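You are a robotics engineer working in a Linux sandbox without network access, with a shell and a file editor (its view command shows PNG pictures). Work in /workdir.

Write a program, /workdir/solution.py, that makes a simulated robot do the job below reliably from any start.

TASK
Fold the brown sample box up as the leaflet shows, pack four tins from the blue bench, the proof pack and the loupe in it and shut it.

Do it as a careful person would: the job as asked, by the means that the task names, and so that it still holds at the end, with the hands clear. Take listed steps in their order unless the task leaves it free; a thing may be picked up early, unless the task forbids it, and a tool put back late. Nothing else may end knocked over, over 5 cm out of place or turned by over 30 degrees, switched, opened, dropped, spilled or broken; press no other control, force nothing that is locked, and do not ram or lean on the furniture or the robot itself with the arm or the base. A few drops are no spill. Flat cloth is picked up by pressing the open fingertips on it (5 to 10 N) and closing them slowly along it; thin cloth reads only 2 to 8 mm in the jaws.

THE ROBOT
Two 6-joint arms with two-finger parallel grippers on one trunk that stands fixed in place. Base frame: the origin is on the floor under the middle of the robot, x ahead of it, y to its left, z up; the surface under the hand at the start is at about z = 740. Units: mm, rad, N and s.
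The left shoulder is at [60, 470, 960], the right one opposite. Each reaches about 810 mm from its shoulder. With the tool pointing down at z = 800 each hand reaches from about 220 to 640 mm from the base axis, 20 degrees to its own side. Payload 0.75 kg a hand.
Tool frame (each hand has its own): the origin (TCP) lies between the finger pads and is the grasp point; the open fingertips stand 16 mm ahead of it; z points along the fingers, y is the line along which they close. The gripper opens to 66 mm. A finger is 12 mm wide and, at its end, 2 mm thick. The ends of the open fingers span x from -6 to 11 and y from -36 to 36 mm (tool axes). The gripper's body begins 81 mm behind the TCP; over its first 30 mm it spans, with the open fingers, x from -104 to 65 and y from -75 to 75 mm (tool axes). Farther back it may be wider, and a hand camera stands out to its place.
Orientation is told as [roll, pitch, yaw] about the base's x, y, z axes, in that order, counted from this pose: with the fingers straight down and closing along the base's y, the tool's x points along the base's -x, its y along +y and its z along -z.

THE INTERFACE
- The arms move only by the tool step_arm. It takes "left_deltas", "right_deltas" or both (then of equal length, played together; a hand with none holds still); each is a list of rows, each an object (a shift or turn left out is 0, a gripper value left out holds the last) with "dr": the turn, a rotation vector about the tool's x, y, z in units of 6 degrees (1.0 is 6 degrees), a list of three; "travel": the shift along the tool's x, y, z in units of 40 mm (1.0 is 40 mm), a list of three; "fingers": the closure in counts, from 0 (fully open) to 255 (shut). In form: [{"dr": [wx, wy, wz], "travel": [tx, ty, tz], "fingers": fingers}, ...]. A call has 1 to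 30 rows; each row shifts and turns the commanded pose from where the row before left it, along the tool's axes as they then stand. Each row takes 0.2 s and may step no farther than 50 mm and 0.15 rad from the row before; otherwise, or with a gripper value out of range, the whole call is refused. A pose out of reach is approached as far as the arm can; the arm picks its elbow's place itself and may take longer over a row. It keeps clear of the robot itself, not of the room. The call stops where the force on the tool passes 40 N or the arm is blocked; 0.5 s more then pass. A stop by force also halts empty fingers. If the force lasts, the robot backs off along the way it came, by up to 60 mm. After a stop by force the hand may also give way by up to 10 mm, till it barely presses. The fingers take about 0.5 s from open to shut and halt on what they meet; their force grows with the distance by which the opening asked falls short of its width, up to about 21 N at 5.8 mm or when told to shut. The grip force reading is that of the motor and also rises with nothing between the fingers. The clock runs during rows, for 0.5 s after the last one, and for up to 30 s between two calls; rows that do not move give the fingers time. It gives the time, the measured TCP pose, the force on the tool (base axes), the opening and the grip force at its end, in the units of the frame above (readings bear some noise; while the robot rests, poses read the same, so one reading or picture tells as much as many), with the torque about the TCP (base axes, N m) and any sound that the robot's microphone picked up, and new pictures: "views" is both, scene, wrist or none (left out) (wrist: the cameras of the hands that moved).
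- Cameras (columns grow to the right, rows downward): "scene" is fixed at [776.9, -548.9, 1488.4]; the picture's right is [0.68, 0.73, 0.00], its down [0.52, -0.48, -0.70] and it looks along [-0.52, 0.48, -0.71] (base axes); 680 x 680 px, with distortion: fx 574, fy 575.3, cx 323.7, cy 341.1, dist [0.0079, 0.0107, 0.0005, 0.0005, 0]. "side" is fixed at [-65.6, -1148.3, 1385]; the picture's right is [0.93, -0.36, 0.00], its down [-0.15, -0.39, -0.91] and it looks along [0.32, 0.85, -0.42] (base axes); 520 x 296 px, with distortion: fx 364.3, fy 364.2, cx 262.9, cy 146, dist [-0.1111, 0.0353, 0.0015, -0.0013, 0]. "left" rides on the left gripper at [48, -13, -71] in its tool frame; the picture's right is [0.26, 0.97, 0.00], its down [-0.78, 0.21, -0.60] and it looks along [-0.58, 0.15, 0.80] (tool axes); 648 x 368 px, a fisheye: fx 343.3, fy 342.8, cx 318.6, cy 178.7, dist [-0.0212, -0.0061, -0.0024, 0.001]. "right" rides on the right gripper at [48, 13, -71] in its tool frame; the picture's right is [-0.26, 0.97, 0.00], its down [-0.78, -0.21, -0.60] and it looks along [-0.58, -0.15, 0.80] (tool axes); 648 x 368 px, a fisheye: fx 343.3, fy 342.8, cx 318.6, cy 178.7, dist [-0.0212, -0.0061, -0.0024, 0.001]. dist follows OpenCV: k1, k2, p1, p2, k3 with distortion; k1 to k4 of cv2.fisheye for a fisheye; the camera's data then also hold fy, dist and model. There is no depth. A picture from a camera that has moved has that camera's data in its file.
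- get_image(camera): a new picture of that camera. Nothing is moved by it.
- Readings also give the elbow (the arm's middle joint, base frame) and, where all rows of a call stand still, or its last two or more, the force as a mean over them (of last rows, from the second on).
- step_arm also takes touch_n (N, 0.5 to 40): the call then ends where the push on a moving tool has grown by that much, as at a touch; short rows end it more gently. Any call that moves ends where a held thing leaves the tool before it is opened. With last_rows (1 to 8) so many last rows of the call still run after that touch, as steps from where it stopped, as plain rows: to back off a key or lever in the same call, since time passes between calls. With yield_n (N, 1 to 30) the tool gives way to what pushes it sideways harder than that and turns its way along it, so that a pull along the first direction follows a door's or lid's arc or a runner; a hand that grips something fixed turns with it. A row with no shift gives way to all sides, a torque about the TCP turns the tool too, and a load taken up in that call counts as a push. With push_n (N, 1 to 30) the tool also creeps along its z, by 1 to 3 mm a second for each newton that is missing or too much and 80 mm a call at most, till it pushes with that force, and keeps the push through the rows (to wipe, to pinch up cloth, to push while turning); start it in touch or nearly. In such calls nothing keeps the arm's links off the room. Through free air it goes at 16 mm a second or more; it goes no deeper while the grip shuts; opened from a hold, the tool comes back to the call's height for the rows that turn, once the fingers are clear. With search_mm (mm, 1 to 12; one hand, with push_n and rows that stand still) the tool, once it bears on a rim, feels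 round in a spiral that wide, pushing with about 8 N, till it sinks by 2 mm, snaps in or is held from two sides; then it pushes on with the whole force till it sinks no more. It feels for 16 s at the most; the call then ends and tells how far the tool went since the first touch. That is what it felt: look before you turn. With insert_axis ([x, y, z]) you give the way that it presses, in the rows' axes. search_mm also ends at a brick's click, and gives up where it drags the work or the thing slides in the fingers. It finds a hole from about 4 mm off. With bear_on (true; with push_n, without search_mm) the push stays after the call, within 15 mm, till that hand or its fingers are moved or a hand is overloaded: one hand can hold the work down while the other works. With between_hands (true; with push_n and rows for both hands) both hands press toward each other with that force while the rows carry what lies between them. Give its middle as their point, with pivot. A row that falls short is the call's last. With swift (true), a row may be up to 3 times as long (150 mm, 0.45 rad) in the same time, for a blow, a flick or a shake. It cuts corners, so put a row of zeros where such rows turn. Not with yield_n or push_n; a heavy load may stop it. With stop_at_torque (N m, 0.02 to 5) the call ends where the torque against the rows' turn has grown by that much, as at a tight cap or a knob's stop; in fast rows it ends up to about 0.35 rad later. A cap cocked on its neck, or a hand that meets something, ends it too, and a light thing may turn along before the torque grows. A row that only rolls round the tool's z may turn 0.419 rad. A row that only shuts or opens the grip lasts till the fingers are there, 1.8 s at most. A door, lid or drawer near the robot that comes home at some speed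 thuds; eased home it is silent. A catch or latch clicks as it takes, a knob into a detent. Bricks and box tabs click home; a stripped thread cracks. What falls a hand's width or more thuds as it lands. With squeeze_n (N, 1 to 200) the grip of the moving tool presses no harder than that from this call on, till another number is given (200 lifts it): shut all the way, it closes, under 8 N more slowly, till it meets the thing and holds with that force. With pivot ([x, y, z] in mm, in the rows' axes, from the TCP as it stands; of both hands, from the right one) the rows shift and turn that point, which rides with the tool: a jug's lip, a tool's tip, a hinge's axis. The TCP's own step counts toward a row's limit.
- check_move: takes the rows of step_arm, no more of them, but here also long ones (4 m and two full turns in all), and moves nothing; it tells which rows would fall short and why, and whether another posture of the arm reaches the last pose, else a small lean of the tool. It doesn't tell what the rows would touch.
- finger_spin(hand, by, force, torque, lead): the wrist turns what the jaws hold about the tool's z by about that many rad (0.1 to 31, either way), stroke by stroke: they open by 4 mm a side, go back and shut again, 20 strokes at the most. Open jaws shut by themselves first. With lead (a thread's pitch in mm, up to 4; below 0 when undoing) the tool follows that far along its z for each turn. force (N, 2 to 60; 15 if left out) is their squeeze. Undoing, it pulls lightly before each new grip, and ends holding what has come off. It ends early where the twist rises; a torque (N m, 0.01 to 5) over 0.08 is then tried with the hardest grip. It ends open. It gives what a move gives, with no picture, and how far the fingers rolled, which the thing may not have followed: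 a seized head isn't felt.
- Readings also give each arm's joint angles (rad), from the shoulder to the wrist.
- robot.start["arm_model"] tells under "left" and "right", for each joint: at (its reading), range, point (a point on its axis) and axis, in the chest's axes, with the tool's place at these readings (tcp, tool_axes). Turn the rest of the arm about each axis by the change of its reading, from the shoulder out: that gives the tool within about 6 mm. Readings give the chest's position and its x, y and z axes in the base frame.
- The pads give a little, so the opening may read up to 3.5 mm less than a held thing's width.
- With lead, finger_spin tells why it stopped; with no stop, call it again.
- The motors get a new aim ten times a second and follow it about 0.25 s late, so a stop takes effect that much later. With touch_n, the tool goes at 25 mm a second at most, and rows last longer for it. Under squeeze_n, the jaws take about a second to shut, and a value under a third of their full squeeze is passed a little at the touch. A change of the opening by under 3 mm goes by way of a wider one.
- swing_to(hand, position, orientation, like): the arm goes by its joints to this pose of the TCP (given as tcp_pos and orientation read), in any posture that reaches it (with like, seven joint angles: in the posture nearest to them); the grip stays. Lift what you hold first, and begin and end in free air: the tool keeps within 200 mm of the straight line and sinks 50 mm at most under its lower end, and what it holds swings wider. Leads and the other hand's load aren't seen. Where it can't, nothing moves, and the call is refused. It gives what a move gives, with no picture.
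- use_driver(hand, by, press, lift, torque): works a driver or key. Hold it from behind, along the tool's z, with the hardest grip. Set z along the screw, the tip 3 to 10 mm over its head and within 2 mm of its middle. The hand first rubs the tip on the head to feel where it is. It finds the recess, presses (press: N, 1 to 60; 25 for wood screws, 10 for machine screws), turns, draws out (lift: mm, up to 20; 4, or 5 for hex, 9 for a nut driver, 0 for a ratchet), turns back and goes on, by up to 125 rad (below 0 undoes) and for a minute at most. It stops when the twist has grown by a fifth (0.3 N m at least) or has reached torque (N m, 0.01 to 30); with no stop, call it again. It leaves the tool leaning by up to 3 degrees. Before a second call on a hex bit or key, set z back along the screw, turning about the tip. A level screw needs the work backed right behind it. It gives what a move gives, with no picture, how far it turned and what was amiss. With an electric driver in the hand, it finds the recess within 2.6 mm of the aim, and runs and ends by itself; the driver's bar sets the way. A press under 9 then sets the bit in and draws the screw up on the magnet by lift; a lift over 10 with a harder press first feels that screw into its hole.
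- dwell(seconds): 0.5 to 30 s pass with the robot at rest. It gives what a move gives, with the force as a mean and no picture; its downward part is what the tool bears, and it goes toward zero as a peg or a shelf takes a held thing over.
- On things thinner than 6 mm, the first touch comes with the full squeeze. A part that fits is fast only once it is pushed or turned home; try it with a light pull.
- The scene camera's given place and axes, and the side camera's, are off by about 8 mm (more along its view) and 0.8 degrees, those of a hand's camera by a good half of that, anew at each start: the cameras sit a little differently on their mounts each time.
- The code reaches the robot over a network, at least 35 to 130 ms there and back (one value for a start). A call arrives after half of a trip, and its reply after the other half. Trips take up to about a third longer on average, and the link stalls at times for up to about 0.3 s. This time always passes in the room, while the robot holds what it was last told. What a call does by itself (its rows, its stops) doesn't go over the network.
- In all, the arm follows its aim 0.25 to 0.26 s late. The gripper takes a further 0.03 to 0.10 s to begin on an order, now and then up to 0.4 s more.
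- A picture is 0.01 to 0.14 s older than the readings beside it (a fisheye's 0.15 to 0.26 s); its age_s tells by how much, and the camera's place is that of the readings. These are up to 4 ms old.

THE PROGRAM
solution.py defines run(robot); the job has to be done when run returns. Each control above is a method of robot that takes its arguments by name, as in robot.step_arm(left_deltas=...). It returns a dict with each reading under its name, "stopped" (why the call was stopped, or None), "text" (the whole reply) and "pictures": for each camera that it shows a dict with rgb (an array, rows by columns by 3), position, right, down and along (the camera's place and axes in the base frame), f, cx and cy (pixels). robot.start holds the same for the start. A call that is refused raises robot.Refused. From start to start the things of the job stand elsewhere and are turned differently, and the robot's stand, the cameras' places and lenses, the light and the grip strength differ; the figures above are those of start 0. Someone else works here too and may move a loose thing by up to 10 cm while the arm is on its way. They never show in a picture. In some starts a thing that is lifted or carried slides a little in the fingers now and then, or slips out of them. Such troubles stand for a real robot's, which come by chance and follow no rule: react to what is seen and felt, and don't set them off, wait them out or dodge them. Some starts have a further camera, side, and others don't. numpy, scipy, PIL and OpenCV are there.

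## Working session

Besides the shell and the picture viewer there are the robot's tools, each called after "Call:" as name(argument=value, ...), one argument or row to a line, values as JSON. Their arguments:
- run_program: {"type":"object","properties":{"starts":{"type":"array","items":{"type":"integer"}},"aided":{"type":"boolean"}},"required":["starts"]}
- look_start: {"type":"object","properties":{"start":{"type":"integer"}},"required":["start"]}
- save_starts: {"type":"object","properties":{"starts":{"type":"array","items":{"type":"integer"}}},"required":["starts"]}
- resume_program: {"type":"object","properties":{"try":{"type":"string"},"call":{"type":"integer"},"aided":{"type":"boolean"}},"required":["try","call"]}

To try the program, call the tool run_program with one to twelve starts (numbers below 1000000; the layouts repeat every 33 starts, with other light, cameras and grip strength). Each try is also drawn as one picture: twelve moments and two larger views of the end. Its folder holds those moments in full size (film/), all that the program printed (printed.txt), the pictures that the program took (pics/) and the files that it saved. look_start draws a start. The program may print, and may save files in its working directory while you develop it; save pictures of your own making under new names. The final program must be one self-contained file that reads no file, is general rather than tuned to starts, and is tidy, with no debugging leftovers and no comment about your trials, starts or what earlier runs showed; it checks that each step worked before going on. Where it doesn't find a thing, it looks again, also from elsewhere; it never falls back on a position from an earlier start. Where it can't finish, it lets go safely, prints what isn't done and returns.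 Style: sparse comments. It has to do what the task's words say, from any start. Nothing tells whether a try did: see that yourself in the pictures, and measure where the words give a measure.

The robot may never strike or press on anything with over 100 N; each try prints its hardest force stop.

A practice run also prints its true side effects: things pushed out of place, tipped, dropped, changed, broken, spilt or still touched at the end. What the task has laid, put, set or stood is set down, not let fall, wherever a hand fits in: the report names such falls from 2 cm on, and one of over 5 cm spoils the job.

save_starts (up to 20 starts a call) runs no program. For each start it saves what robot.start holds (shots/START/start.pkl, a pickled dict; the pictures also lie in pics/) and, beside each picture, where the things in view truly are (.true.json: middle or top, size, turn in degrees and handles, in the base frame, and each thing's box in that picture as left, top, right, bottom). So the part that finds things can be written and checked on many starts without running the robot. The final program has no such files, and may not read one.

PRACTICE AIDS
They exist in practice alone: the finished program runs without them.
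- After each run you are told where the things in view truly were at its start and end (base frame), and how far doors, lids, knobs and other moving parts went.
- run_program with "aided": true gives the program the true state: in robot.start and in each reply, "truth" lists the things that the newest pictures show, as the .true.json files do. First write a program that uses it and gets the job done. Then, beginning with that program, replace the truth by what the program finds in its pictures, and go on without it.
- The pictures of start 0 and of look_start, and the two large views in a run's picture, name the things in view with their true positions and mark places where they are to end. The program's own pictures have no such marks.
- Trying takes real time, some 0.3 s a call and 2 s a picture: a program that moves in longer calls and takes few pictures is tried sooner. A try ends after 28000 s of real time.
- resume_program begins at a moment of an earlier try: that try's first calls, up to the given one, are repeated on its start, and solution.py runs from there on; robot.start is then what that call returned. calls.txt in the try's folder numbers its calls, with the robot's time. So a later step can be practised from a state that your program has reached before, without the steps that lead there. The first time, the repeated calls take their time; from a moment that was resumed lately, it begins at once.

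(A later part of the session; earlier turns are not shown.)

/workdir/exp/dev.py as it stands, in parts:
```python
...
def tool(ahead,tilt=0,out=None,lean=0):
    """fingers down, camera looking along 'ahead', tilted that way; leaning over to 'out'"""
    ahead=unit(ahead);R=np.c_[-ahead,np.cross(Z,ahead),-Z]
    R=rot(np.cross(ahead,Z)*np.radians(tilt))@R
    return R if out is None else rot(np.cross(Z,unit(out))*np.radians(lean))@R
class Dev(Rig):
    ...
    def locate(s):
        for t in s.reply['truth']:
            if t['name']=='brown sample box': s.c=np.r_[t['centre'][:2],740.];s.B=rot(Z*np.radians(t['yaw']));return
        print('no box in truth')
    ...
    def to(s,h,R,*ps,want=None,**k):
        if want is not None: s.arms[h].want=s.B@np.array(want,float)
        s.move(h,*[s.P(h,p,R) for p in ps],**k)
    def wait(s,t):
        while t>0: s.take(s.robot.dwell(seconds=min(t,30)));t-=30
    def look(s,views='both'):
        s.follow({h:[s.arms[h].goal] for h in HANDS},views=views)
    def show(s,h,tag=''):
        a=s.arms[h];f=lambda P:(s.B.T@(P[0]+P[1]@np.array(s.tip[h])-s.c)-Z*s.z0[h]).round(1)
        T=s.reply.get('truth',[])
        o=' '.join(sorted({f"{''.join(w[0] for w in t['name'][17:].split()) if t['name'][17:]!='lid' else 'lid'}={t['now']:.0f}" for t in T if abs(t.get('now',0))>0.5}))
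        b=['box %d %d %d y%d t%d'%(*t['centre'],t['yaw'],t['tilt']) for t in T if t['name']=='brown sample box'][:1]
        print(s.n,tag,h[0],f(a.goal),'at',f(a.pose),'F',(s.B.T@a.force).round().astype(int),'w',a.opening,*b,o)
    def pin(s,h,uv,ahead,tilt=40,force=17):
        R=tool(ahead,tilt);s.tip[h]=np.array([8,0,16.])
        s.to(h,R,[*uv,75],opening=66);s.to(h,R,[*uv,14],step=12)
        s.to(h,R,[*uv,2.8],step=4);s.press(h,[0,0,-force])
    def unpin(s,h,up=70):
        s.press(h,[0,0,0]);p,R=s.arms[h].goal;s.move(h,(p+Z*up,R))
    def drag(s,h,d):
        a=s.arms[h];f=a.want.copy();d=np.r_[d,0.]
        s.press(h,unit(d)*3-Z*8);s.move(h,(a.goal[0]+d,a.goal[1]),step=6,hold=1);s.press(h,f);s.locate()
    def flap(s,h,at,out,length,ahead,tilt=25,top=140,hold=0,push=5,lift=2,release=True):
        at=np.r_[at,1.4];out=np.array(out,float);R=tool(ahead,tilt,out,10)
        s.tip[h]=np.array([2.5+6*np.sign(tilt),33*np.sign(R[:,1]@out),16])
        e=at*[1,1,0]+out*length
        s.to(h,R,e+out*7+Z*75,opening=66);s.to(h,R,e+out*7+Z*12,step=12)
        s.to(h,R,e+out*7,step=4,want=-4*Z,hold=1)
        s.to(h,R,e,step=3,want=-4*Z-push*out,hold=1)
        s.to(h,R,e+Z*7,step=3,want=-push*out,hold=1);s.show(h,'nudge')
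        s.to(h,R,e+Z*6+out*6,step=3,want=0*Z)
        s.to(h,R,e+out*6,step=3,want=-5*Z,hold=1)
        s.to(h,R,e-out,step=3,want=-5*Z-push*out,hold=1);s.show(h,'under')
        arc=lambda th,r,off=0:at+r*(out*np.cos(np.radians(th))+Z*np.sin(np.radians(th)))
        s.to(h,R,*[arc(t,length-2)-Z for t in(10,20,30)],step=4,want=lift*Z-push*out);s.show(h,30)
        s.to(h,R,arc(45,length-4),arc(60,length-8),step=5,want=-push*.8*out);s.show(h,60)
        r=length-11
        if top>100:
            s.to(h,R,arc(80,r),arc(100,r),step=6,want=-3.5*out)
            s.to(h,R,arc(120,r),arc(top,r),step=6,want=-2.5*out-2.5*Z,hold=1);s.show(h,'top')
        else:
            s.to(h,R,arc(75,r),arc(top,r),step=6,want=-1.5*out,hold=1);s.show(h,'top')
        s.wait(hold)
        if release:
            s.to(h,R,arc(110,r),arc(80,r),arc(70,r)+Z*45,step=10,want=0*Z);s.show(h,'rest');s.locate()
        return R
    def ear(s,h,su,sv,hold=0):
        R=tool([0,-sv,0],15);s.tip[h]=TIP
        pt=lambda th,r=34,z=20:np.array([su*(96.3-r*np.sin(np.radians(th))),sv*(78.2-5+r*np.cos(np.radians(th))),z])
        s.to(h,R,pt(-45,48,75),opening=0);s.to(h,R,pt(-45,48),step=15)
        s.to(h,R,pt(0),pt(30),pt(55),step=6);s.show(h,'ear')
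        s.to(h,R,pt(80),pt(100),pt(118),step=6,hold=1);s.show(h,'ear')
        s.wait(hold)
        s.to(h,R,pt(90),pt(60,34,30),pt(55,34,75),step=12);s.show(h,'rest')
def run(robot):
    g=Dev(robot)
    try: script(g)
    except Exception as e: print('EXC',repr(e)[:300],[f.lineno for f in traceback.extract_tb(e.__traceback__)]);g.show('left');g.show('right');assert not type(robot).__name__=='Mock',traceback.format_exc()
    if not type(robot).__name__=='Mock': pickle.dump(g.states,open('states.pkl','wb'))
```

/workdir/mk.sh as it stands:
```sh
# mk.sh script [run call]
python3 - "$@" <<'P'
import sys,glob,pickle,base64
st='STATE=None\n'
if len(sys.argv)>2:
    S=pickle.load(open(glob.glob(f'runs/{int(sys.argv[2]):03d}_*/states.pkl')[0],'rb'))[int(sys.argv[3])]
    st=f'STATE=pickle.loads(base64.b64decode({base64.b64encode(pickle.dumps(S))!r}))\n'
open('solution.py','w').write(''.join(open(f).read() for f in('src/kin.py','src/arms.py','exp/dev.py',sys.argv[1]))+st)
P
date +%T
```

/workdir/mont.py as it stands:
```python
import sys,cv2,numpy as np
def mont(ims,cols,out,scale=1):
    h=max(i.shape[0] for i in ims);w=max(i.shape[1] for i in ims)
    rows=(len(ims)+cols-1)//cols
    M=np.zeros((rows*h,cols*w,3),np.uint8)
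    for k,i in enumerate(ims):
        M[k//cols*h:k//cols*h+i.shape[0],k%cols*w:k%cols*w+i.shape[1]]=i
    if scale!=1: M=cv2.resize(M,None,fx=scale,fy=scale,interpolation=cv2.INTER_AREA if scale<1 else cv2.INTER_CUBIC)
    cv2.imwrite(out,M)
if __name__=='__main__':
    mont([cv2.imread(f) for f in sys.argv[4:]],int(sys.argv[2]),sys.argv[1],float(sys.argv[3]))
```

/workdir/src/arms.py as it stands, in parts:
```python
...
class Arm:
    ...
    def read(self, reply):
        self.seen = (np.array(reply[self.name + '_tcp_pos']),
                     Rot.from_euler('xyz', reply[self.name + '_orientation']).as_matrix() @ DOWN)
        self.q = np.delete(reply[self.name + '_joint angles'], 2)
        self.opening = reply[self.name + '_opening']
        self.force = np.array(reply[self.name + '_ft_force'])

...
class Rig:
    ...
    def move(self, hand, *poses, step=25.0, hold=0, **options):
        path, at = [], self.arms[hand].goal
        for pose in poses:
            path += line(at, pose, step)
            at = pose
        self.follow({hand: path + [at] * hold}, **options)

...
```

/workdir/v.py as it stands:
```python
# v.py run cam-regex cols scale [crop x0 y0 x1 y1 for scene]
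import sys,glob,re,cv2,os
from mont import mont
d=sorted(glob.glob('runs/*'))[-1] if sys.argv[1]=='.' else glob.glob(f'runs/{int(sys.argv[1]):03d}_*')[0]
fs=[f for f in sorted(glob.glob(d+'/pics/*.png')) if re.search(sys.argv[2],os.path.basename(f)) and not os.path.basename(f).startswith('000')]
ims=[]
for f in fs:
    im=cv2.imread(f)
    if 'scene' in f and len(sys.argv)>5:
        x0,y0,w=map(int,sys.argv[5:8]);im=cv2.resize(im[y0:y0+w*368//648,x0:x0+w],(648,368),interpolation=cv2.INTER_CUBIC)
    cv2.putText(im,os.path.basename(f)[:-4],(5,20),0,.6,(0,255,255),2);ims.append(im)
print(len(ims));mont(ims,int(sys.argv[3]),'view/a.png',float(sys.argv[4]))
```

Call:
run_program(
  starts=[24],
  aided=true,
)

```text
start 24: the program ran to its end; ended at 12 s after 137 calls; force stops 0; side effects: none; picture: runs/019_start24/film.png
truly, at the start (base frame, mm): brown sample box middle [358.0, -62.0, 741.0], turned -2.0 degrees; tin middle [462.0, -279.0, 749.0], turned -76.0 degrees; brown sample box inside top [358.0, -60.0, 743.0], turned -2.0 degrees; tin middle [549.0, -331.0, 749.0], turned 8.0 degrees; tin middle [270.0, 390.0, 749.0], turned 169.0 degrees; tin middle [610.0, 250.0, 749.0], turned -110.0 degrees; proof pack middle [386.0, -320.0, 749.0], turned 150.0 degrees; loupe middle [537.0, 337.0, 749.0], turned 175.0 degrees; brown sample box inner wall middle [353.0, -217.0, 741.0], turned to 0.0 degrees (shut 90.0, open 0.0); brown sample box wall top middle [354.0, -192.0, 741.0], turned to -0.0 degrees (shut 90.0, open 0.0); brown sample box front wall middle [355.0, -166.0, 741.0], turned to -0.0 degrees (shut 90.0, open 0.0); brown sample box lid middle [363.0, 141.0, 741.0], turned to 0.0 degrees (shut 90.0, open 0.0); brown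 sample box left lid wing middle [254.0, 147.0, 741.0], turned to 0.0 degrees (shut 90.0, open 0.0); brown sample box back wall middle [360.0, 42.0, 741.0], turned to -0.0 degrees (shut 90.0, open 0.0); brown sample box right front ear middle [474.0, -172.0, 741.0], turned to -0.0 degrees (shut 90.0, open 0.0); brown sample box left back ear middle [242.0, 45.0, 741.0], turned to 0.0 degrees (shut 90.0, open 0.0)
truly, at the end (base frame, mm): brown sample box middle [358.0, -62.0, 741.0], turned -2.0 degrees; tin middle [462.0, -279.0, 749.0], turned -76.0 degrees; brown sample box inside top [358.0, -60.0, 743.0], turned -2.0 degrees; tin middle [549.0, -331.0, 749.0], turned 8.0 degrees; tin middle [270.0, 390.0, 749.0], turned 169.0 degrees; tin middle [610.0, 250.0, 749.0], turned -110.0 degrees; proof pack middle [386.0, -320.0, 749.0], turned 150.0 degrees; loupe middle [537.0, 337.0, 749.0], turned 175.0 degrees; brown sample box inner wall middle [353.0, -217.0, 741.0], turned to 0.0 degrees (shut 90.0, open 0.0); brown sample box wall top middle [354.0, -192.0, 741.0], turned to -0.0 degrees (shut 90.0, open 0.0); brown sample box front wall middle [355.0, -166.0, 741.0], turned to -0.0 degrees (shut 90.0, open 0.0); scrap tray middle [410.0, 525.0, 752.0], turned -93.0 degrees; brown sample box right front ear middle [474.0, -172.0, 741.0], turned to -0.0 degrees (shut 90.0, open 0.0); brown sample box lid flap middle [366.0, 236.0, 741.0], turned to 0.0 degrees (shut 90.0, open 0.0); brown sample box left front ear middle [236.0, -165.0, 741.0], turned to -0.0 degrees (shut 90.0, open 0.0); cover knob middle [420.0, 678.0, 824.0], turned -90.0 degrees
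truly, parts that move: brown sample box inner wall turns from 90 (shut) to 0 (open) degrees: 0 at the start, 0 to 0 on the way, 0 at the end; brown sample box wall top turns from 90 (shut) to 0 (open) degrees: -0 at the start, -0 to -0 on the way, -0 at the end; brown sample box front wall turns from 90 (shut) to 0 (open) degrees: -0 at the start, -0 to -0 on the way, -0 at the end; brown sample box lid turns from 90 (shut) to 0 (open) degrees: 0 at the start, 0 to 0 on the way, 0 at the end; brown sample box left lid wing turns from 90 (shut) to 0 (open) degrees: 0 at the start, 0 to 0 on the way, 0 at the end; brown sample box back wall turns from 90 (shut) to 0 (open) degrees: -0 at the start, -0 to -0 on the way, -0 at the end; brown sample box right front ear turns from 90 (shut) to 0 (open) degrees: -0 at the start, -0 to -0 on the way, -0 at the end; brown sample box left back ear turns from 90 (shut) to 0 (open) degrees: 0 at the start, 0 to 0 on the way, 0 at the end
66 +v [255, 256, 240, 237, 224]
66 +v25 [255, 256, 241, 240, 227]
66 +v45 [255, 255, 255, 241, 232]
66 +v25 l10 [271, 270, 266, 248, 235]
66 +v45 l10 ['right hand would fall short: row 3 (row 3: joint 6 at its en', 'right hand would fall short: row 3 (row 3: joint 6 at its en', 'right hand would fall short: row 3 (row 3: joint 6 at its en', 262, 241]
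66 +v0 l10 [271, 270, 252, 245, 229]
66 +v0 l5 [263, 262, 245, 241, 227]
66 +u [244, 240, 207, 199, 192]
66 +u20 [268, 268, 268, 221, 196]
66 +u40 [309, 283, 281, 282, 207]
66 +uv [244, 244, 241, 233, 220]
66 +uv30 [276, 276, 267, 257, 228]
66 -uv [245, 244, 240, 234, 216]
0 +v [255, 256, 205, 203, 190]
0 +v25 [255, 256, 207, 206, 193]
0 +v45 [255, 255, 255, 207, 197]
0 +v25 l10 [271, 270, 266, 212, 196]
0 +v45 l10 ['right hand would fall short: row 3 (row 3: joint 6 at its en', 'right hand would fall short: row 3 (row 3: joint 6 at its en', 'right hand would fall short: row 3 (row 3: joint 6 at its en', 262, 203]
0 +v0 l10 [271, 270, 216, 211, 193]
0 +v0 l5 [263, 262, 210, 207, 191]
0 +u [244, 240, 207, 199, 192]
0 +u20 [268, 268, 268, 221, 196]
0 +u40 [309, 283, 281, 282, 205]
0 +uv [244, 244, 217, 210, 195]
0 +uv30 [276, 276, 267, 252, 204]
0 -uv [245, 244, 216, 210, 193]
["right hand would fall short: row 2, 3 (row 2: the arm can't ", 268, 268, 268]
```

```bash
cd /workdir
cat > exp/e11.py <<'E'
def script(g):
    g.move('right',(np.array([380,-300,950.]),tool([1,1,0],20)))
    g.pin('left',[0,55],[0,-1,0]);g.show('left')
    g.drag('left',[64,-5]);g.show('left')
    g.flap('right',[96.3,-40],[1,0,0],44.3,[0,1,0],hold=20,top=146)
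    g.flap('right',[-96.3,-40],[-1,0,0],44.3,[0,1,0],hold=5,top=146)
    g.look()
    g.ear('right',-1,-1,10);g.ear('right',1,-1,0)
    g.look();g.show('right')
E
sh mk.sh exp/e11.py; python3 mock.py
```

```text
22:21:24
dry run ok, calls 46
```

Call:
run_program(
  starts=[24],
  aided=true,
)

```text
start 24: the program ran to its end; ended at 119 s after 49 calls; force stops 0; side effects: ink box is still touched; picture: runs/020_start24/film.png
truly, at the start (base frame, mm): brown sample box middle [358.0, -62.0, 741.0], turned -2.0 degrees; tin middle [462.0, -279.0, 749.0], turned -76.0 degrees; brown sample box inside top [358.0, -60.0, 743.0], turned -2.0 degrees; tin middle [549.0, -331.0, 749.0], turned 8.0 degrees; tin middle [270.0, 390.0, 749.0], turned 169.0 degrees; tin middle [610.0, 250.0, 749.0], turned -110.0 degrees; proof pack middle [386.0, -320.0, 749.0], turned 150.0 degrees; loupe middle [537.0, 337.0, 749.0], turned 175.0 degrees; brown sample box inner wall middle [353.0, -217.0, 741.0], turned to 0.0 degrees (shut 90.0, open 0.0); brown sample box wall top middle [354.0, -192.0, 741.0], turned to -0.0 degrees (shut 90.0, open 0.0); brown sample box front wall middle [355.0, -166.0, 741.0], turned to -0.0 degrees (shut 90.0, open 0.0); brown sample box lid middle [363.0, 141.0, 741.0], turned to 0.0 degrees (shut 90.0, open 0.0); brown sample box left lid wing middle [254.0, 147.0, 741.0], turned to 0.0 degrees (shut 90.0, open 0.0); brown sample box back wall middle [360.0, 42.0, 741.0], turned to -0.0 degrees (shut 90.0, open 0.0); brown sample box right front ear middle [474.0, -172.0, 741.0], turned to -0.0 degrees (shut 90.0, open 0.0); brown sample box left back ear middle [242.0, 45.0, 741.0], turned to 0.0 degrees (shut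 90.0, open 0.0)
truly, at the end (base frame, mm): brown sample box middle [413.0, -73.0, 741.0], turned -2.0 degrees; tin middle [462.0, -280.0, 749.0], turned -76.0 degrees; brown sample box inside top [413.0, -71.0, 743.0], turned -2.0 degrees; tin middle [549.0, -331.0, 749.0], turned 8.0 degrees; tin middle [270.0, 390.0, 749.0], turned 169.0 degrees; tin middle [610.0, 250.0, 749.0], turned -110.0 degrees; proof pack middle [386.0, -320.0, 749.0], turned 150.0 degrees; loupe middle [537.0, 337.0, 749.0], turned 175.0 degrees; brown sample box back wall middle [418.0, 31.0, 741.0], turned to 0.1 degrees (shut 90.0, open 0.0); brown sample box right front ear middle [508.0, -184.0, 764.0], turned to 2.7 degrees (shut 90.0, open 0.0); brown sample box right back ear middle [518.0, 26.0, 763.0], turned to -0.8 degrees (shut 90.0, open 0.0); brown sample box front wall middle [409.0, -177.0, 742.0], turned to 0.1 degrees (shut 90.0, open 0.0); brown sample box right side middle [514.0, -77.0, 764.0], turned to 80.0 degrees (shut 90.0, open 0.0); brown sample box wall top middle [408.0, -203.0, 742.0], turned to 0.8 degrees (shut 90.0, open 0.0); brown sample box inner wall middle [407.0, -229.0, 743.0], turned to 1.2 degrees (shut 90.0, open 0.0); brown sample box left back ear middle [299.0, 35.0, 742.0], turned to 1.4 degrees (shut 90.0, open 0.0)
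truly, parts that move: brown sample box inner wall turns from 90 (shut) to 0 (open) degrees: 0 at the start, 0 to 2.6 on the way, 1.2 at the end; brown sample box wall top turns from 90 (shut) to 0 (open) degrees: -0 at the start, -0 to 1.4 on the way, 0.8 at the end; brown sample box front wall turns from 90 (shut) to 0 (open) degrees: -0 at the start, -5.1 to 0.3 on the way, 0.1 at the end; brown sample box lid turns from 90 (shut) to 0 (open) degrees: 0 at the start, -0.4 to 0 on the way, -0.2 at the end; brown sample box left lid wing turns from 90 (shut) to 0 (open) degrees: 0 at the start, 0 to 0 on the way, 0 at the end; brown sample box back wall turns from 90 (shut) to 0 (open) degrees: -0 at the start, -0 to 1.4 on the way, 0.1 at the end; brown sample box right front ear turns from 90 (shut) to 0 (open) degrees: -0 at the start, -0.7 to 15.8 on the way, 2.7 at the end; brown sample box left back ear turns from 90 (shut) to 0 (open) degrees: 0 at the start, 0 to 1.4 on the way, 1.4 at the end
5  l [-0.  55.   2.8] at [ 1.  55.9  0.9] F [-2  4 27] w 66.0 box 359 -64 741 y-1 t0 
8  l [10.8 60.4  2.8] at [ 4.7 57.   1.2] F [-3  1 26] w 66.0 box 411 -72 741 y-2 t0 lbe=1 ls=1
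13 nudge r [140.6 -40.    7. ] at [136.2 -40.    4.9] F [24 10 -7] w 66.0 box 408 -73 741 y-3 t0 lbe=1 ls=1 rfe=1 rs=5
16 under r [139.6 -40.    0. ] at [136.9 -40.2   0.9] F [21  7  0] w 66.0 box 408 -73 741 y-3 t0 lbe=1 ls=1 rfe=1 rs=1
17 30 r [132.9 -40.   21.6] at [130.2 -42.9  19. ] F [23  9 -9] w 66.0 box 407 -75 741 y-4 t0 lbe=1 ls=1 rfe=1 rs=25
18 60 r [114.5 -40.   32.8] at [114.7 -43.8  31.5] F [21  7 -5] w 66.0 box 406 -75 741 y-4 t0 lbe=1 rfe=1 rs=55
20 top r [ 68.7 -40.   20. ] at [ 70.2 -41.3  22.1] F [15  6  1] w 66.0 box 406 -75 741 y-4 t0 lbe=1 rbe=-1 rs=134
22 rest r [107.7 -40.   77.7] at [107.5 -41.4  73.2] F [ 1  0 -6] w 66.0 box 406 -75 741 y-4 t0 lbe=1 ls=1 rbe=-1 rfe=-1 rs=80
27 nudge r [-140.6  -40.     7. ] at [-135.8  -44.2    1.5] F [-8  2 -8] w 66.0 box 411 -74 741 y-3 t0 lbe=1 ls=3 rbe=-1 rs=80
30 under r [-139.6  -40.     0. ] at [-148.   -41.5   -1.3] F [-19 -16  22] w 66.0 box 411 -74 741 y-3 t0 lbe=1 ls=1 rbe=-1 rs=80
31 30 r [-132.9  -40.    21.6] at [-107.9  -44.5   24.6] F [ 0  1 -7] w 66.0 box 415 -73 741 y-2 t0 lbe=1 rbe=-1 rs=80
32 60 r [-114.4  -40.    32.8] at [-97.3 -45.9  33.1] F [-7 -6  3] w 66.0 box 415 -73 741 y-2 t0 lbe=1 rbe=-1 rs=80
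34 top r [-68.7 -40.   20. ] at [-58.2 -47.   16. ] F [-7 -5  3] w 66.0 box 415 -73 741 y-2 t0 rbe=-1 rs=80
36 rest r [-107.7  -40.    77.7] at [-106.3  -41.5   75.3] F [ 0  0 -7] w 66.0 box 415 -73 741 y-2 t0 lbe=1 rbe=-1 rs=80
40 ear r [-68.4 -92.7  20. ] at [-69.  -94.8  17.2] F [-6 -5  4] w 0.0 box 415 -73 741 y-2 t0 rbe=-1 rs=80
41 ear r [-66.3 -57.2  20. ] at [-66.4 -59.7  17.2] F [-6 -8  2] w 0.0 box 415 -73 741 y-2 t0 rbe=-1 rs=80
43 rest r [-68.4 -92.7  75. ] at [-67.8 -93.4  72.6] F [ 0  0 -8] w 0.0 box 415 -73 741 y-2 t0 lbe=1 rbe=-1 rs=80
46 ear r [ 68.4 -92.7  20. ] at [  83.7 -110.4   19. ] F [18  5  0] w 0.0 box 415 -73 743 y-2 t1 bw=1 fw=-5 iw=3 lbe=1 rbe=-1 rfe=16 rs=112 wt=1
47 ear r [ 66.3 -57.2  20. ] at [ 90.4 -85.5  19.7] F [ -7 -13   6] w 0.0 box 415 -73 743 y-2 t1 bw=1 fw=-5 iw=2 lbe=1 rbe=-1 rfe=15 rs=112 wt=1
48 rest r [ 68.4 -92.7  75. ] at [ 69.4 -94.8  71.6] F [ 1  1 -7] w 0.0 box 413 -73 741 y-2 t0 iw=1 lbe=1 rbe=-1 rfe=3 rs=80 wt=1
49  r [ 68.4 -92.7  75. ] at [ 69.2 -94.8  72. ] F [ 0  1 -7] w 0.0 box 413 -73 741 y-2 t0 iw=1 lbe=1 rbe=-1 rfe=3 rs=80 wt=1
```

```bash
cd /workdir; python3 v.py . . 3 0.7 150 280 340
```

```text
6
```

View /workdir/view/a.png

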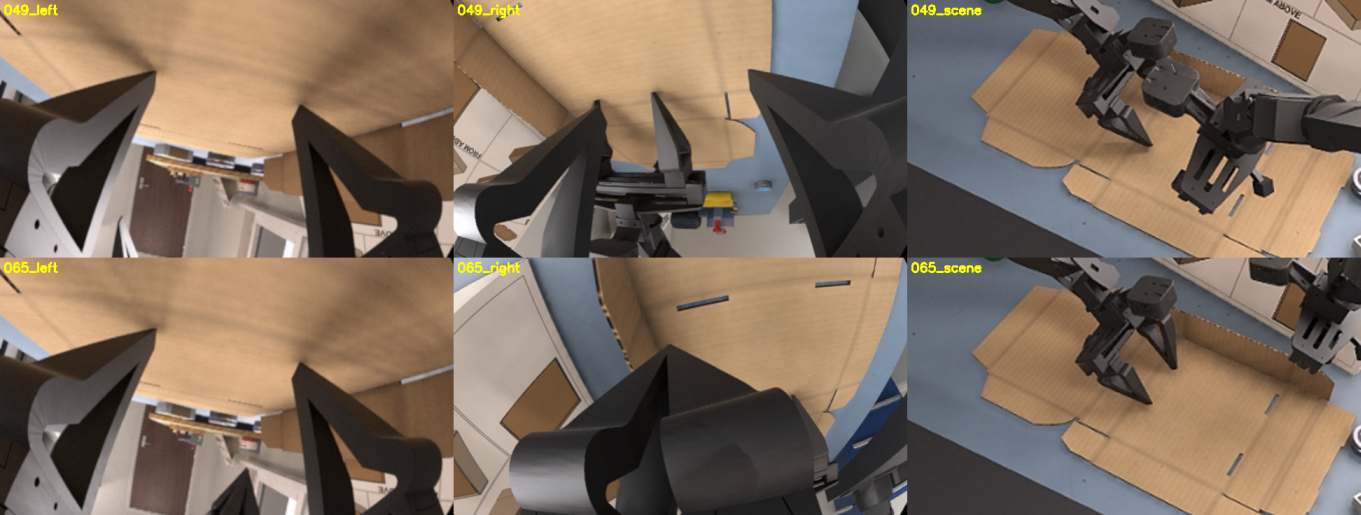

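```bash
cd /workdir
python3 - <<'E'
s=open('exp/dev.py').read()
a=s.index("        s.to(h,R,e,step=3,want=-4*Z-push*out,hold=1)");b=s.index("        arc=lambda")
s=s[:a]+"""        s.to(h,R,e,step=3,want=-2*Z-push*out,hold=1);s.to(h,R,want=-push*out,hold=1)
        s.to(h,R,e+Z*7,step=3,hold=1);s.show(h,'nudge')
        s.to(h,R,e+Z*6+out*2,step=3,want=0*Z,hold=1)
        s.to(h,R,e+out*2,step=3,want=-4*Z,hold=1);s.show(h,'down')
        s.to(h,R,e-out,step=3,want=-3*Z-push*out,hold=1);s.show(h,'under')
        s.to(h,R,want=-1*Z-push*out,hold=1);s.show(h,'under');s.to(h,R,want=1*Z-push*out,hold=1);s.show(h,'under')
"""+s[b:]
a=s.index("    def ear(");b=s.index("def run(")
s=s[:a]+"""    def ear(s,h,su,sv,hold=0):
        out=np.array([su*.5,sv*.87,0]);R=tool(np.cross(out,Z)*sv,0,out,22);s.tip[h]=np.array([2.5,33*np.sign(R[:,1]@out),16])
        pt=lambda th,r=44,z=10:np.array([su*(97-r*np.sin(np.radians(th))),sv*(78.2+r*np.cos(np.radians(th))),z])
        s.to(h,R,pt(-32,50,70),opening=66);s.to(h,R,pt(-32,50,16),step=15)
        s.to(h,R,pt(0),pt(25),pt(50),step=6);s.show(h,'ear')
        s.to(h,R,pt(75),pt(100,40),step=6);s.show(h,'ear')
        s.to(h,R,pt(120,38),pt(132,38),step=6,hold=1);s.show(h,'ear')
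        s.wait(hold)
        s.to(h,R,pt(100,40),pt(65,44,15),pt(55,44,70),step=12);s.show(h,'rest')
"""+s[b:]
open('exp/dev.py','w').write(s)
E
cat > exp/e11.py <<'E'
def script(g):
    g.flap('right',[-96.3,-40],[-1,0,0],44.3,[0,1,0],hold=5,top=146)
    g.ear('right',-1,-1,10);g.ear('right',1,-1,5)
    g.look();g.show('right')
E
sh mk.sh exp/e11.py 20 22
```

```text
22:24:20
```

Call:
resume_program(
  try="020_start24",
  call=22,
  aided=true,
)

```text
start 24: the program ran to its end; ended at 133 s after 32 calls; force stops 0; side effects: ink box is still touched; picture: runs/021_start24/film.png
truly, at the start (base frame, mm): brown sample box middle [358.0, -62.0, 741.0], turned -2.0 degrees; tin middle [462.0, -279.0, 749.0], turned -76.0 degrees; brown sample box inside top [358.0, -60.0, 743.0], turned -2.0 degrees; tin middle [549.0, -331.0, 749.0], turned 8.0 degrees; tin middle [270.0, 390.0, 749.0], turned 169.0 degrees; tin middle [610.0, 250.0, 749.0], turned -110.0 degrees; proof pack middle [386.0, -320.0, 749.0], turned 150.0 degrees; loupe middle [537.0, 337.0, 749.0], turned 175.0 degrees; brown sample box inner wall middle [353.0, -217.0, 741.0], turned to 0.0 degrees (shut 90.0, open 0.0); brown sample box wall top middle [354.0, -192.0, 741.0], turned to -0.0 degrees (shut 90.0, open 0.0); brown sample box front wall middle [355.0, -166.0, 741.0], turned to -0.0 degrees (shut 90.0, open 0.0); brown sample box lid middle [363.0, 141.0, 741.0], turned to 0.0 degrees (shut 90.0, open 0.0); brown sample box left lid wing middle [254.0, 147.0, 741.0], turned to 0.0 degrees (shut 90.0, open 0.0); brown sample box back wall middle [360.0, 42.0, 741.0], turned to -0.0 degrees (shut 90.0, open 0.0); brown sample box right front ear middle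 [474.0, -172.0, 741.0], turned to -0.0 degrees (shut 90.0, open 0.0); brown sample box left back ear middle [242.0, 45.0, 741.0], turned to 0.0 degrees (shut 90.0, open 0.0)
truly, at the end (base frame, mm): brown sample box middle [421.0, -70.0, 741.0], turned -1.0 degrees; tin middle [462.0, -280.0, 749.0], turned -76.0 degrees; brown sample box inside top [421.0, -69.0, 743.0], turned -1.0 degrees; tin middle [549.0, -331.0, 749.0], turned 8.0 degrees; tin middle [270.0, 390.0, 749.0], turned 169.0 degrees; tin middle [610.0, 250.0, 749.0], turned -110.0 degrees; proof pack middle [386.0, -320.0, 749.0], turned 150.0 degrees; loupe middle [537.0, 337.0, 749.0], turned 175.0 degrees; brown sample box back wall middle [422.0, 34.0, 741.0], turned to 0.3 degrees (shut 90.0, open 0.0); brown sample box right front ear middle [498.0, -153.0, 772.0], turned to 81.7 degrees (shut 90.0, open 0.0); brown sample box right back ear middle [527.0, 32.0, 762.0], turned to -0.6 degrees (shut 90.0, open 0.0); brown sample box front wall middle [420.0, -175.0, 742.0], turned to -0.0 degrees (shut 90.0, open 0.0); brown sample box left back ear middle [317.0, 34.0, 762.0], turned to -1.3 degrees (shut 90.0, open 0.0); brown sample box wall top middle [420.0, -200.0, 742.0], turned to -0.0 degrees (shut 90.0, open 0.0); brown sample box right side middle [525.0, -71.0, 763.0], turned to 69.6 degrees (shut 90.0, open 0.0); brown sample box inner wall middle [419.0, -226.0, 742.0], turned to -0.0 degrees (shut 90.0, open 0.0)
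truly, parts that move: brown sample box inner wall turns from 90 (shut) to 0 (open) degrees: 0 at the start, 0 to 0 on the way, -0 at the end; brown sample box wall top turns from 90 (shut) to 0 (open) degrees: -0 at the start, -0 to -0 on the way, -0 at the end; brown sample box front wall turns from 90 (shut) to 0 (open) degrees: -0 at the start, -0 to 0.3 on the way, -0 at the end; brown sample box lid turns from 90 (shut) to 0 (open) degrees: 0 at the start, -0.4 to 0 on the way, -0.2 at the end; brown sample box left lid wing turns from 90 (shut) to 0 (open) degrees: 0 at the start, 0 to 0 on the way, 0 at the end; brown sample box back wall turns from 90 (shut) to 0 (open) degrees: -0 at the start, -0 to 0.4 on the way, 0.3 at the end; brown sample box right front ear turns from 90 (shut) to 0 (open) degrees: -0 at the start, -0.7 to 140.6 on the way, 81.7 at the end; brown sample box left back ear turns from 90 (shut) to 0 (open) degrees: 0 at the start, -1.6 to 1.2 on the way, -1.3 at the end
28 nudge r [-140.6  -40.     7. ] at [-140.9  -43.3    1.1] F [-8  3 -9] w 66.0 box 412 -73 741 y-3 t0 lbe=1 ls=3 rbe=-1 rs=80
30 down r [-142.6  -40.     0. ] at [-144.   -42.5   -1.2] F [ -2 -10  18] w 66.0 box 413 -73 741 y-3 t0 lbe=1 ls=1 rbe=-1 rs=80
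31 under r [-139.6  -40.     0. ] at [-141.2  -41.7   -0.7] F [-16 -12  17] w 66.0 box 413 -73 741 y-3 t0 lbe=1 ls=1 rbe=-1 rs=80
32 under r [-139.6  -40.     0. ] at [-139.9  -41.3   -1.3] F [-13 -10  16] w 66.0 box 413 -73 741 y-3 t0 lbe=1 ls=1 rbe=-1 rs=80
33 under r [-139.6  -40.     0. ] at [-139.8  -41.1   -1.1] F [-13  -7  11] w 66.0 box 413 -73 741 y-3 t0 lbe=1 ls=1 rbe=-1 rs=80
34 30 r [-132.9  -40.    21.6] at [-130.6  -43.2   16.9] F [ -9   1 -11] w 66.0 box 418 -72 741 y-1 t0 lbe=1 ls=24 rbe=-1 rs=80
35 60 r [-114.4  -40.    32.8] at [-121.   -42.    27.4] F [-16 -10   4] w 66.0 box 420 -71 741 y-1 t0 lbe=1 ls=42 rbe=-1 rs=80
37 top r [-68.7 -40.   20. ] at [-71.1 -38.5  18.5] F [-10  -4   9] w 66.0 box 421 -70 741 y0 t0 ls=134 rbe=-1 rs=80
39 rest r [-107.7  -40.    77.7] at [-106.8  -40.4   75.4] F [ 0  0 -8] w 66.0 box 421 -70 741 y0 t0 lbe=-1 lfe=-1 ls=78 rbe=-1 rs=80
42 ear r [ -63.3 -106.5   10. ] at [ -65.  -107.9    7.9] F [-8 -6  2] w 66.0 box 421 -70 741 y-1 t0 lbe=-1 lfe=50 ls=78 rbe=-1
43 ear r [-57.6 -71.3  10. ] at [-55.6 -75.2   7.5] F [-5 -8  2] w 66.0 box 421 -70 741 y-1 t0 lbe=-1 lfe=97 ls=75 rbe=-1
44 ear r [-68.8 -52.8  10. ] at [-67.3 -57.    7.2] F [-5 -7  4] w 66.0 box 421 -70 741 y-1 t0 lbe=-1 lfe=132 ls=68 rbe=-1 rs=80
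46 rest r [ -61.  -103.4   70. ] at [ -61.8 -105.4   67.7] F [ 4  4 -7] w 66.0 box 421 -70 741 y-1 t0 lbe=-1 lfe=79 rbe=-1 rs=80
49 ear r [  63.3 -106.5   10. ] at [  64.4 -109.4    8.2] F [16  7 -7] w 66.0 box 421 -70 741 y-1 t0 lbe=-1 rbe=-1 rfe=46 rs=80
50 ear r [ 57.6 -71.3  10. ] at [ 57.7 -76.    5.5] F [-13  -8   3] w 66.0 box 421 -70 741 y-1 t0 lbe=-1 rbe=-1 rfe=97 rs=76
51 ear r [ 68.8 -52.8  10. ] at [ 68.9 -57.1   5.5] F [-14 -11   2] w 66.0 box 421 -70 741 y-1 t0 lbe=-1 ls=68 rbe=-1 rfe=140 rs=70
53 rest r [  61.  -103.4   70. ] at [  60.5 -105.    67.3] F [ 1  0 -6] w 66.0 box 421 -70 741 y-1 t0 lbe=-1 rbe=-1 rfe=82 rs=70
54  r [  61.  -103.4   70. ] at [  60.8 -105.1   67.7] F [ 0 -1 -6] w 66.0 box 421 -70 741 y-1 t0 lbe=-1 rbe=-1 rfe=82 rs=70
```

```bash
cd /workdir; ls runs | tail -2; tail -3 runs/021*/calls.txt; python3 v.py . . 3 0.7 150 280 340
```

```text
020_start24
021_start24
52 130.1 s dwell
53 132.7 s step_arm
54 133.4 s step_arm
3
```

```bash
cd /workdir
cat > exp/e13.py <<'E'
def script(g):
    h='right';g.locate()
    g.unpin('left',30);g.pin('left',[0,68],[0,-1,0],45)
    R=g.flap(h,[-10,-81.5],[0,-1,0],93.3,[1,0,0],tilt=0,top=90,push=4,lift=1,release=False)
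    g.look();g.show(h)
    pt=lambda th,r:[-10,-79+r*np.sin(np.radians(th)),47+r*np.cos(np.radians(th))]
    for th,r in((20,36),(45,36),(70,34),(95,32),(120,32),(140,32)):
        t=np.radians(th);g.to(h,R,pt(th,r),step=5,want=[0,2*np.cos(t),-3*np.sin(t)],views='both' if th in(70,140) else None);g.show(h,th)
    g.wait(10)
    g.to(h,R,pt(95,32),pt(45,50),pt(0,70),step=8,want=[0,0,0],views='both');g.show(h)
E
sh mk.sh exp/e13.py 21 54
```

```text
22:27:07
```

Call:
resume_program(
  try="021_start24",
  call=54,
  aided=true,
)

```text
start 24: the program ran to its end; ended at 186 s after 29 calls; force stops 0; side effects: ink box is still touched; picture: runs/022_start24/film.png
truly, at the start (base frame, mm): brown sample box middle [358.0, -62.0, 741.0], turned -2.0 degrees; tin middle [462.0, -279.0, 749.0], turned -76.0 degrees; brown sample box inside top [358.0, -60.0, 743.0], turned -2.0 degrees; tin middle [549.0, -331.0, 749.0], turned 8.0 degrees; tin middle [270.0, 390.0, 749.0], turned 169.0 degrees; tin middle [610.0, 250.0, 749.0], turned -110.0 degrees; proof pack middle [386.0, -320.0, 749.0], turned 150.0 degrees; loupe middle [537.0, 337.0, 749.0], turned 175.0 degrees; brown sample box inner wall middle [353.0, -217.0, 741.0], turned to 0.0 degrees (shut 90.0, open 0.0); brown sample box wall top middle [354.0, -192.0, 741.0], turned to -0.0 degrees (shut 90.0, open 0.0); brown sample box front wall middle [355.0, -166.0, 741.0], turned to -0.0 degrees (shut 90.0, open 0.0); brown sample box lid middle [363.0, 141.0, 741.0], turned to 0.0 degrees (shut 90.0, open 0.0); brown sample box left lid wing middle [254.0, 147.0, 741.0], turned to 0.0 degrees (shut 90.0, open 0.0); brown sample box back wall middle [360.0, 42.0, 741.0], turned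 to -0.0 degrees (shut 90.0, open 0.0); brown sample box right front ear middle [474.0, -172.0, 741.0], turned to -0.0 degrees (shut 90.0, open 0.0); brown sample box left back ear middle [242.0, 45.0, 741.0], turned to 0.0 degrees (shut 90.0, open 0.0)
truly, at the end (base frame, mm): brown sample box middle [424.0, -72.0, 741.0], turned 0.0 degrees; tin middle [462.0, -280.0, 749.0], turned -76.0 degrees; brown sample box inside top [424.0, -70.0, 743.0], turned 0.0 degrees; tin middle [549.0, -331.0, 749.0], turned 8.0 degrees; tin middle [270.0, 390.0, 749.0], turned 169.0 degrees; tin middle [610.0, 250.0, 749.0], turned -110.0 degrees; proof pack middle [386.0, -320.0, 749.0], turned 150.0 degrees; loupe middle [537.0, 337.0, 749.0], turned 175.0 degrees; brown sample box back wall middle [423.0, 33.0, 741.0], turned to 0.3 degrees (shut 90.0, open 0.0); brown sample box inner wall middle [424.0, -155.0, 796.0], turned to 1.6 degrees (shut 90.0, open 0.0); brown sample box right back ear middle [529.0, 32.0, 762.0], turned to -0.6 degrees (shut 90.0, open 0.0); brown sample box left back ear middle [317.0, 32.0, 761.0], turned to -1.2 degrees (shut 90.0, open 0.0); brown sample box wall top middle [424.0, -175.0, 781.0], turned to 86.4 degrees (shut 90.0, open 0.0); brown sample box lid middle [423.0, 132.0, 742.0], turned to -0.3 degrees (shut 90.0, open 0.0); brown sample box front wall middle [424.0, -166.0, 760.0], turned to 56.1 degrees (shut 90.0, open 0.0); brown sample box left front ear middle [344.0, -150.0, 774.0], turned to 90.2 degrees (shut 90.0, open 0.0)
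truly, parts that move: brown sample box inner wall turns from 90 (shut) to 0 (open) degrees: 0 at the start, 0 to 12.1 on the way, 1.6 at the end; brown sample box wall top turns from 90 (shut) to 0 (open) degrees: -0 at the start, -0 to 144.8 on the way, 86.4 at the end; brown sample box front wall turns from 90 (shut) to 0 (open) degrees: -0 at the start, -0 to 106.9 on the way, 56.1 at the end; brown sample box lid turns from 90 (shut) to 0 (open) degrees: 0 at the start, -0.3 to 0 on the way, -0.3 at the end; brown sample box left lid wing turns from 90 (shut) to 0 (open) degrees: 0 at the start, 0 to 0 on the way, 0 at the end; brown sample box back wall turns from 90 (shut) to 0 (open) degrees: -0 at the start, -0 to 0.3 on the way, 0.3 at the end; brown sample box right front ear turns from 90 (shut) to 0 (open) degrees: -0 at the start, -0.7 to 155.5 on the way, 154.6 at the end; brown sample box left back ear turns from 90 (shut) to 0 (open) degrees: 0 at the start, -1.6 to 1.2 on the way, -1.2 at the end
66 nudge r [ -10.  -174.8    7. ] at [ -11.3 -176.5    3.2] F [ 3 -4 -9] w 66.0 box 422 -71 741 y0 t0 fw=2 lbe=-1 lfe=79 rbe=-1 rfe=82
68 down r [ -10.  -176.8    0. ] at [ -11.9 -179.1    0.1] F [-4 -2 18] w 66.0 box 423 -71 741 y0 t0 fw=1 lbe=-1 lfe=79 rbe=-1 rfe=82
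69 under r [ -10.  -173.8    0. ] at [ -11.5 -178.5   -0.1] F [-13 -16  18] w 66.0 box 423 -71 741 y0 t0 fw=1 lbe=-1 lfe=79 rbe=-1 rfe=82
70 under r [ -10.  -173.8    0. ] at [ -11.  -176.8    0.1] F [-12 -14  13] w 66.0 box 423 -72 741 y0 t0 fw=1 lbe=-1 lfe=79 rbe=-1 rfe=82
71 under r [ -10.  -173.8    0. ] at [ -10.9 -176.7    0. ] F [-10 -14  10] w 66.0 box 423 -72 741 y0 t0 fw=1 lbe=-1 lfe=79 rbe=-1 rfe=82
72 30 r [ -10.  -160.6   46. ] at [ -10.7 -162.5   44. ] F [-2 -8 -6] w 66.0 box 423 -71 741 y0 t0 fw=17 iw=12 lbe=-1 lfe=79 rbe=-1 rfe=82 wt=14
73 60 r [ -10.  -124.2   75.3] at [ -10.9 -120.2   73. ] F [-8 -9  2] w 66.0 box 423 -71 741 y0 t0 fw=56 iw=8 lbe=-1 lfe=79 rbe=-1 rfe=82 wt=10
74 top r [-10.  -81.5  83.7] at [-10.5 -81.4  80.6] F [ -9 -10   0] w 66.0 box 423 -71 741 y0 t0 fw=86 iw=6 lbe=-1 lfe=88 rbe=-1 rfe=88 wt=7
75  r [-10.  -81.5  83.7] at [-10.5 -81.1  80.6] F [ -8 -11   0] w 66.0 box 423 -71 741 y0 t0 fw=87 iw=6 lbe=-1 lfe=88 rbe=-1 rfe=88 wt=7
76 20 r [-10.  -66.7  80.8] at [-10.8 -66.5  78.3] F [ -9 -11   3] w 66.0 box 423 -71 741 y0 t0 fw=96 iw=6 lbe=-1 lfe=107 rbe=-1 rfe=108 wt=8
77 45 r [-10.  -53.5  72.5] at [ -6.5 -60.2  68.3] F [ -8 -13   5] w 66.0 box 423 -71 741 y0 t0 fw=101 iw=9 lbe=-1 lfe=127 rbe=-1 rfe=132 wt=13
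78 70 r [-10.  -47.1  58.6] at [ -6.5 -49.3  58.8] F [-4 -7 10] w 66.0 box 423 -71 741 y0 t0 fw=106 iw=11 lbe=-1 lfe=143 rbe=-1 rfe=149 wt=32
79 95 r [-10.  -47.1  44.2] at [ -6.5 -44.6  48.1] F [ 5  4 13] w 65.3 box 423 -71 741 y0 t0 fw=107 iw=11 lbe=-1 lfe=153 ls=66 rbe=-1 wt=59
80 120 r [-10.  -51.3  31. ] at [ -7.2 -51.4  31.1] F [ 3  6 10] w 65.3 box 423 -71 741 y0 t0 fw=101 iw=9 lbe=-1 lfe=169 ls=65 rbe=-1 wt=111
81 140 r [-10.  -58.4  22.5] at [ -9.7 -61.8  19.3] F [2 3 6] w 65.6 box 423 -71 741 y0 t0 fw=67 iw=9 lfe=156 ls=65 rbe=-1 rfe=156 wt=140
83  r [-10. -79. 117.] at [ -9.8 -78.8 114.8] F [10  9 -4] w 66.0 box 424 -72 741 y0 t0 fw=56 iw=2 lbe=-1 lfe=90 rbe=-1 wt=86
```

```bash
cd /workdir; python3 v.py . . 3 0.7 150 280 340
```

```text
12
```

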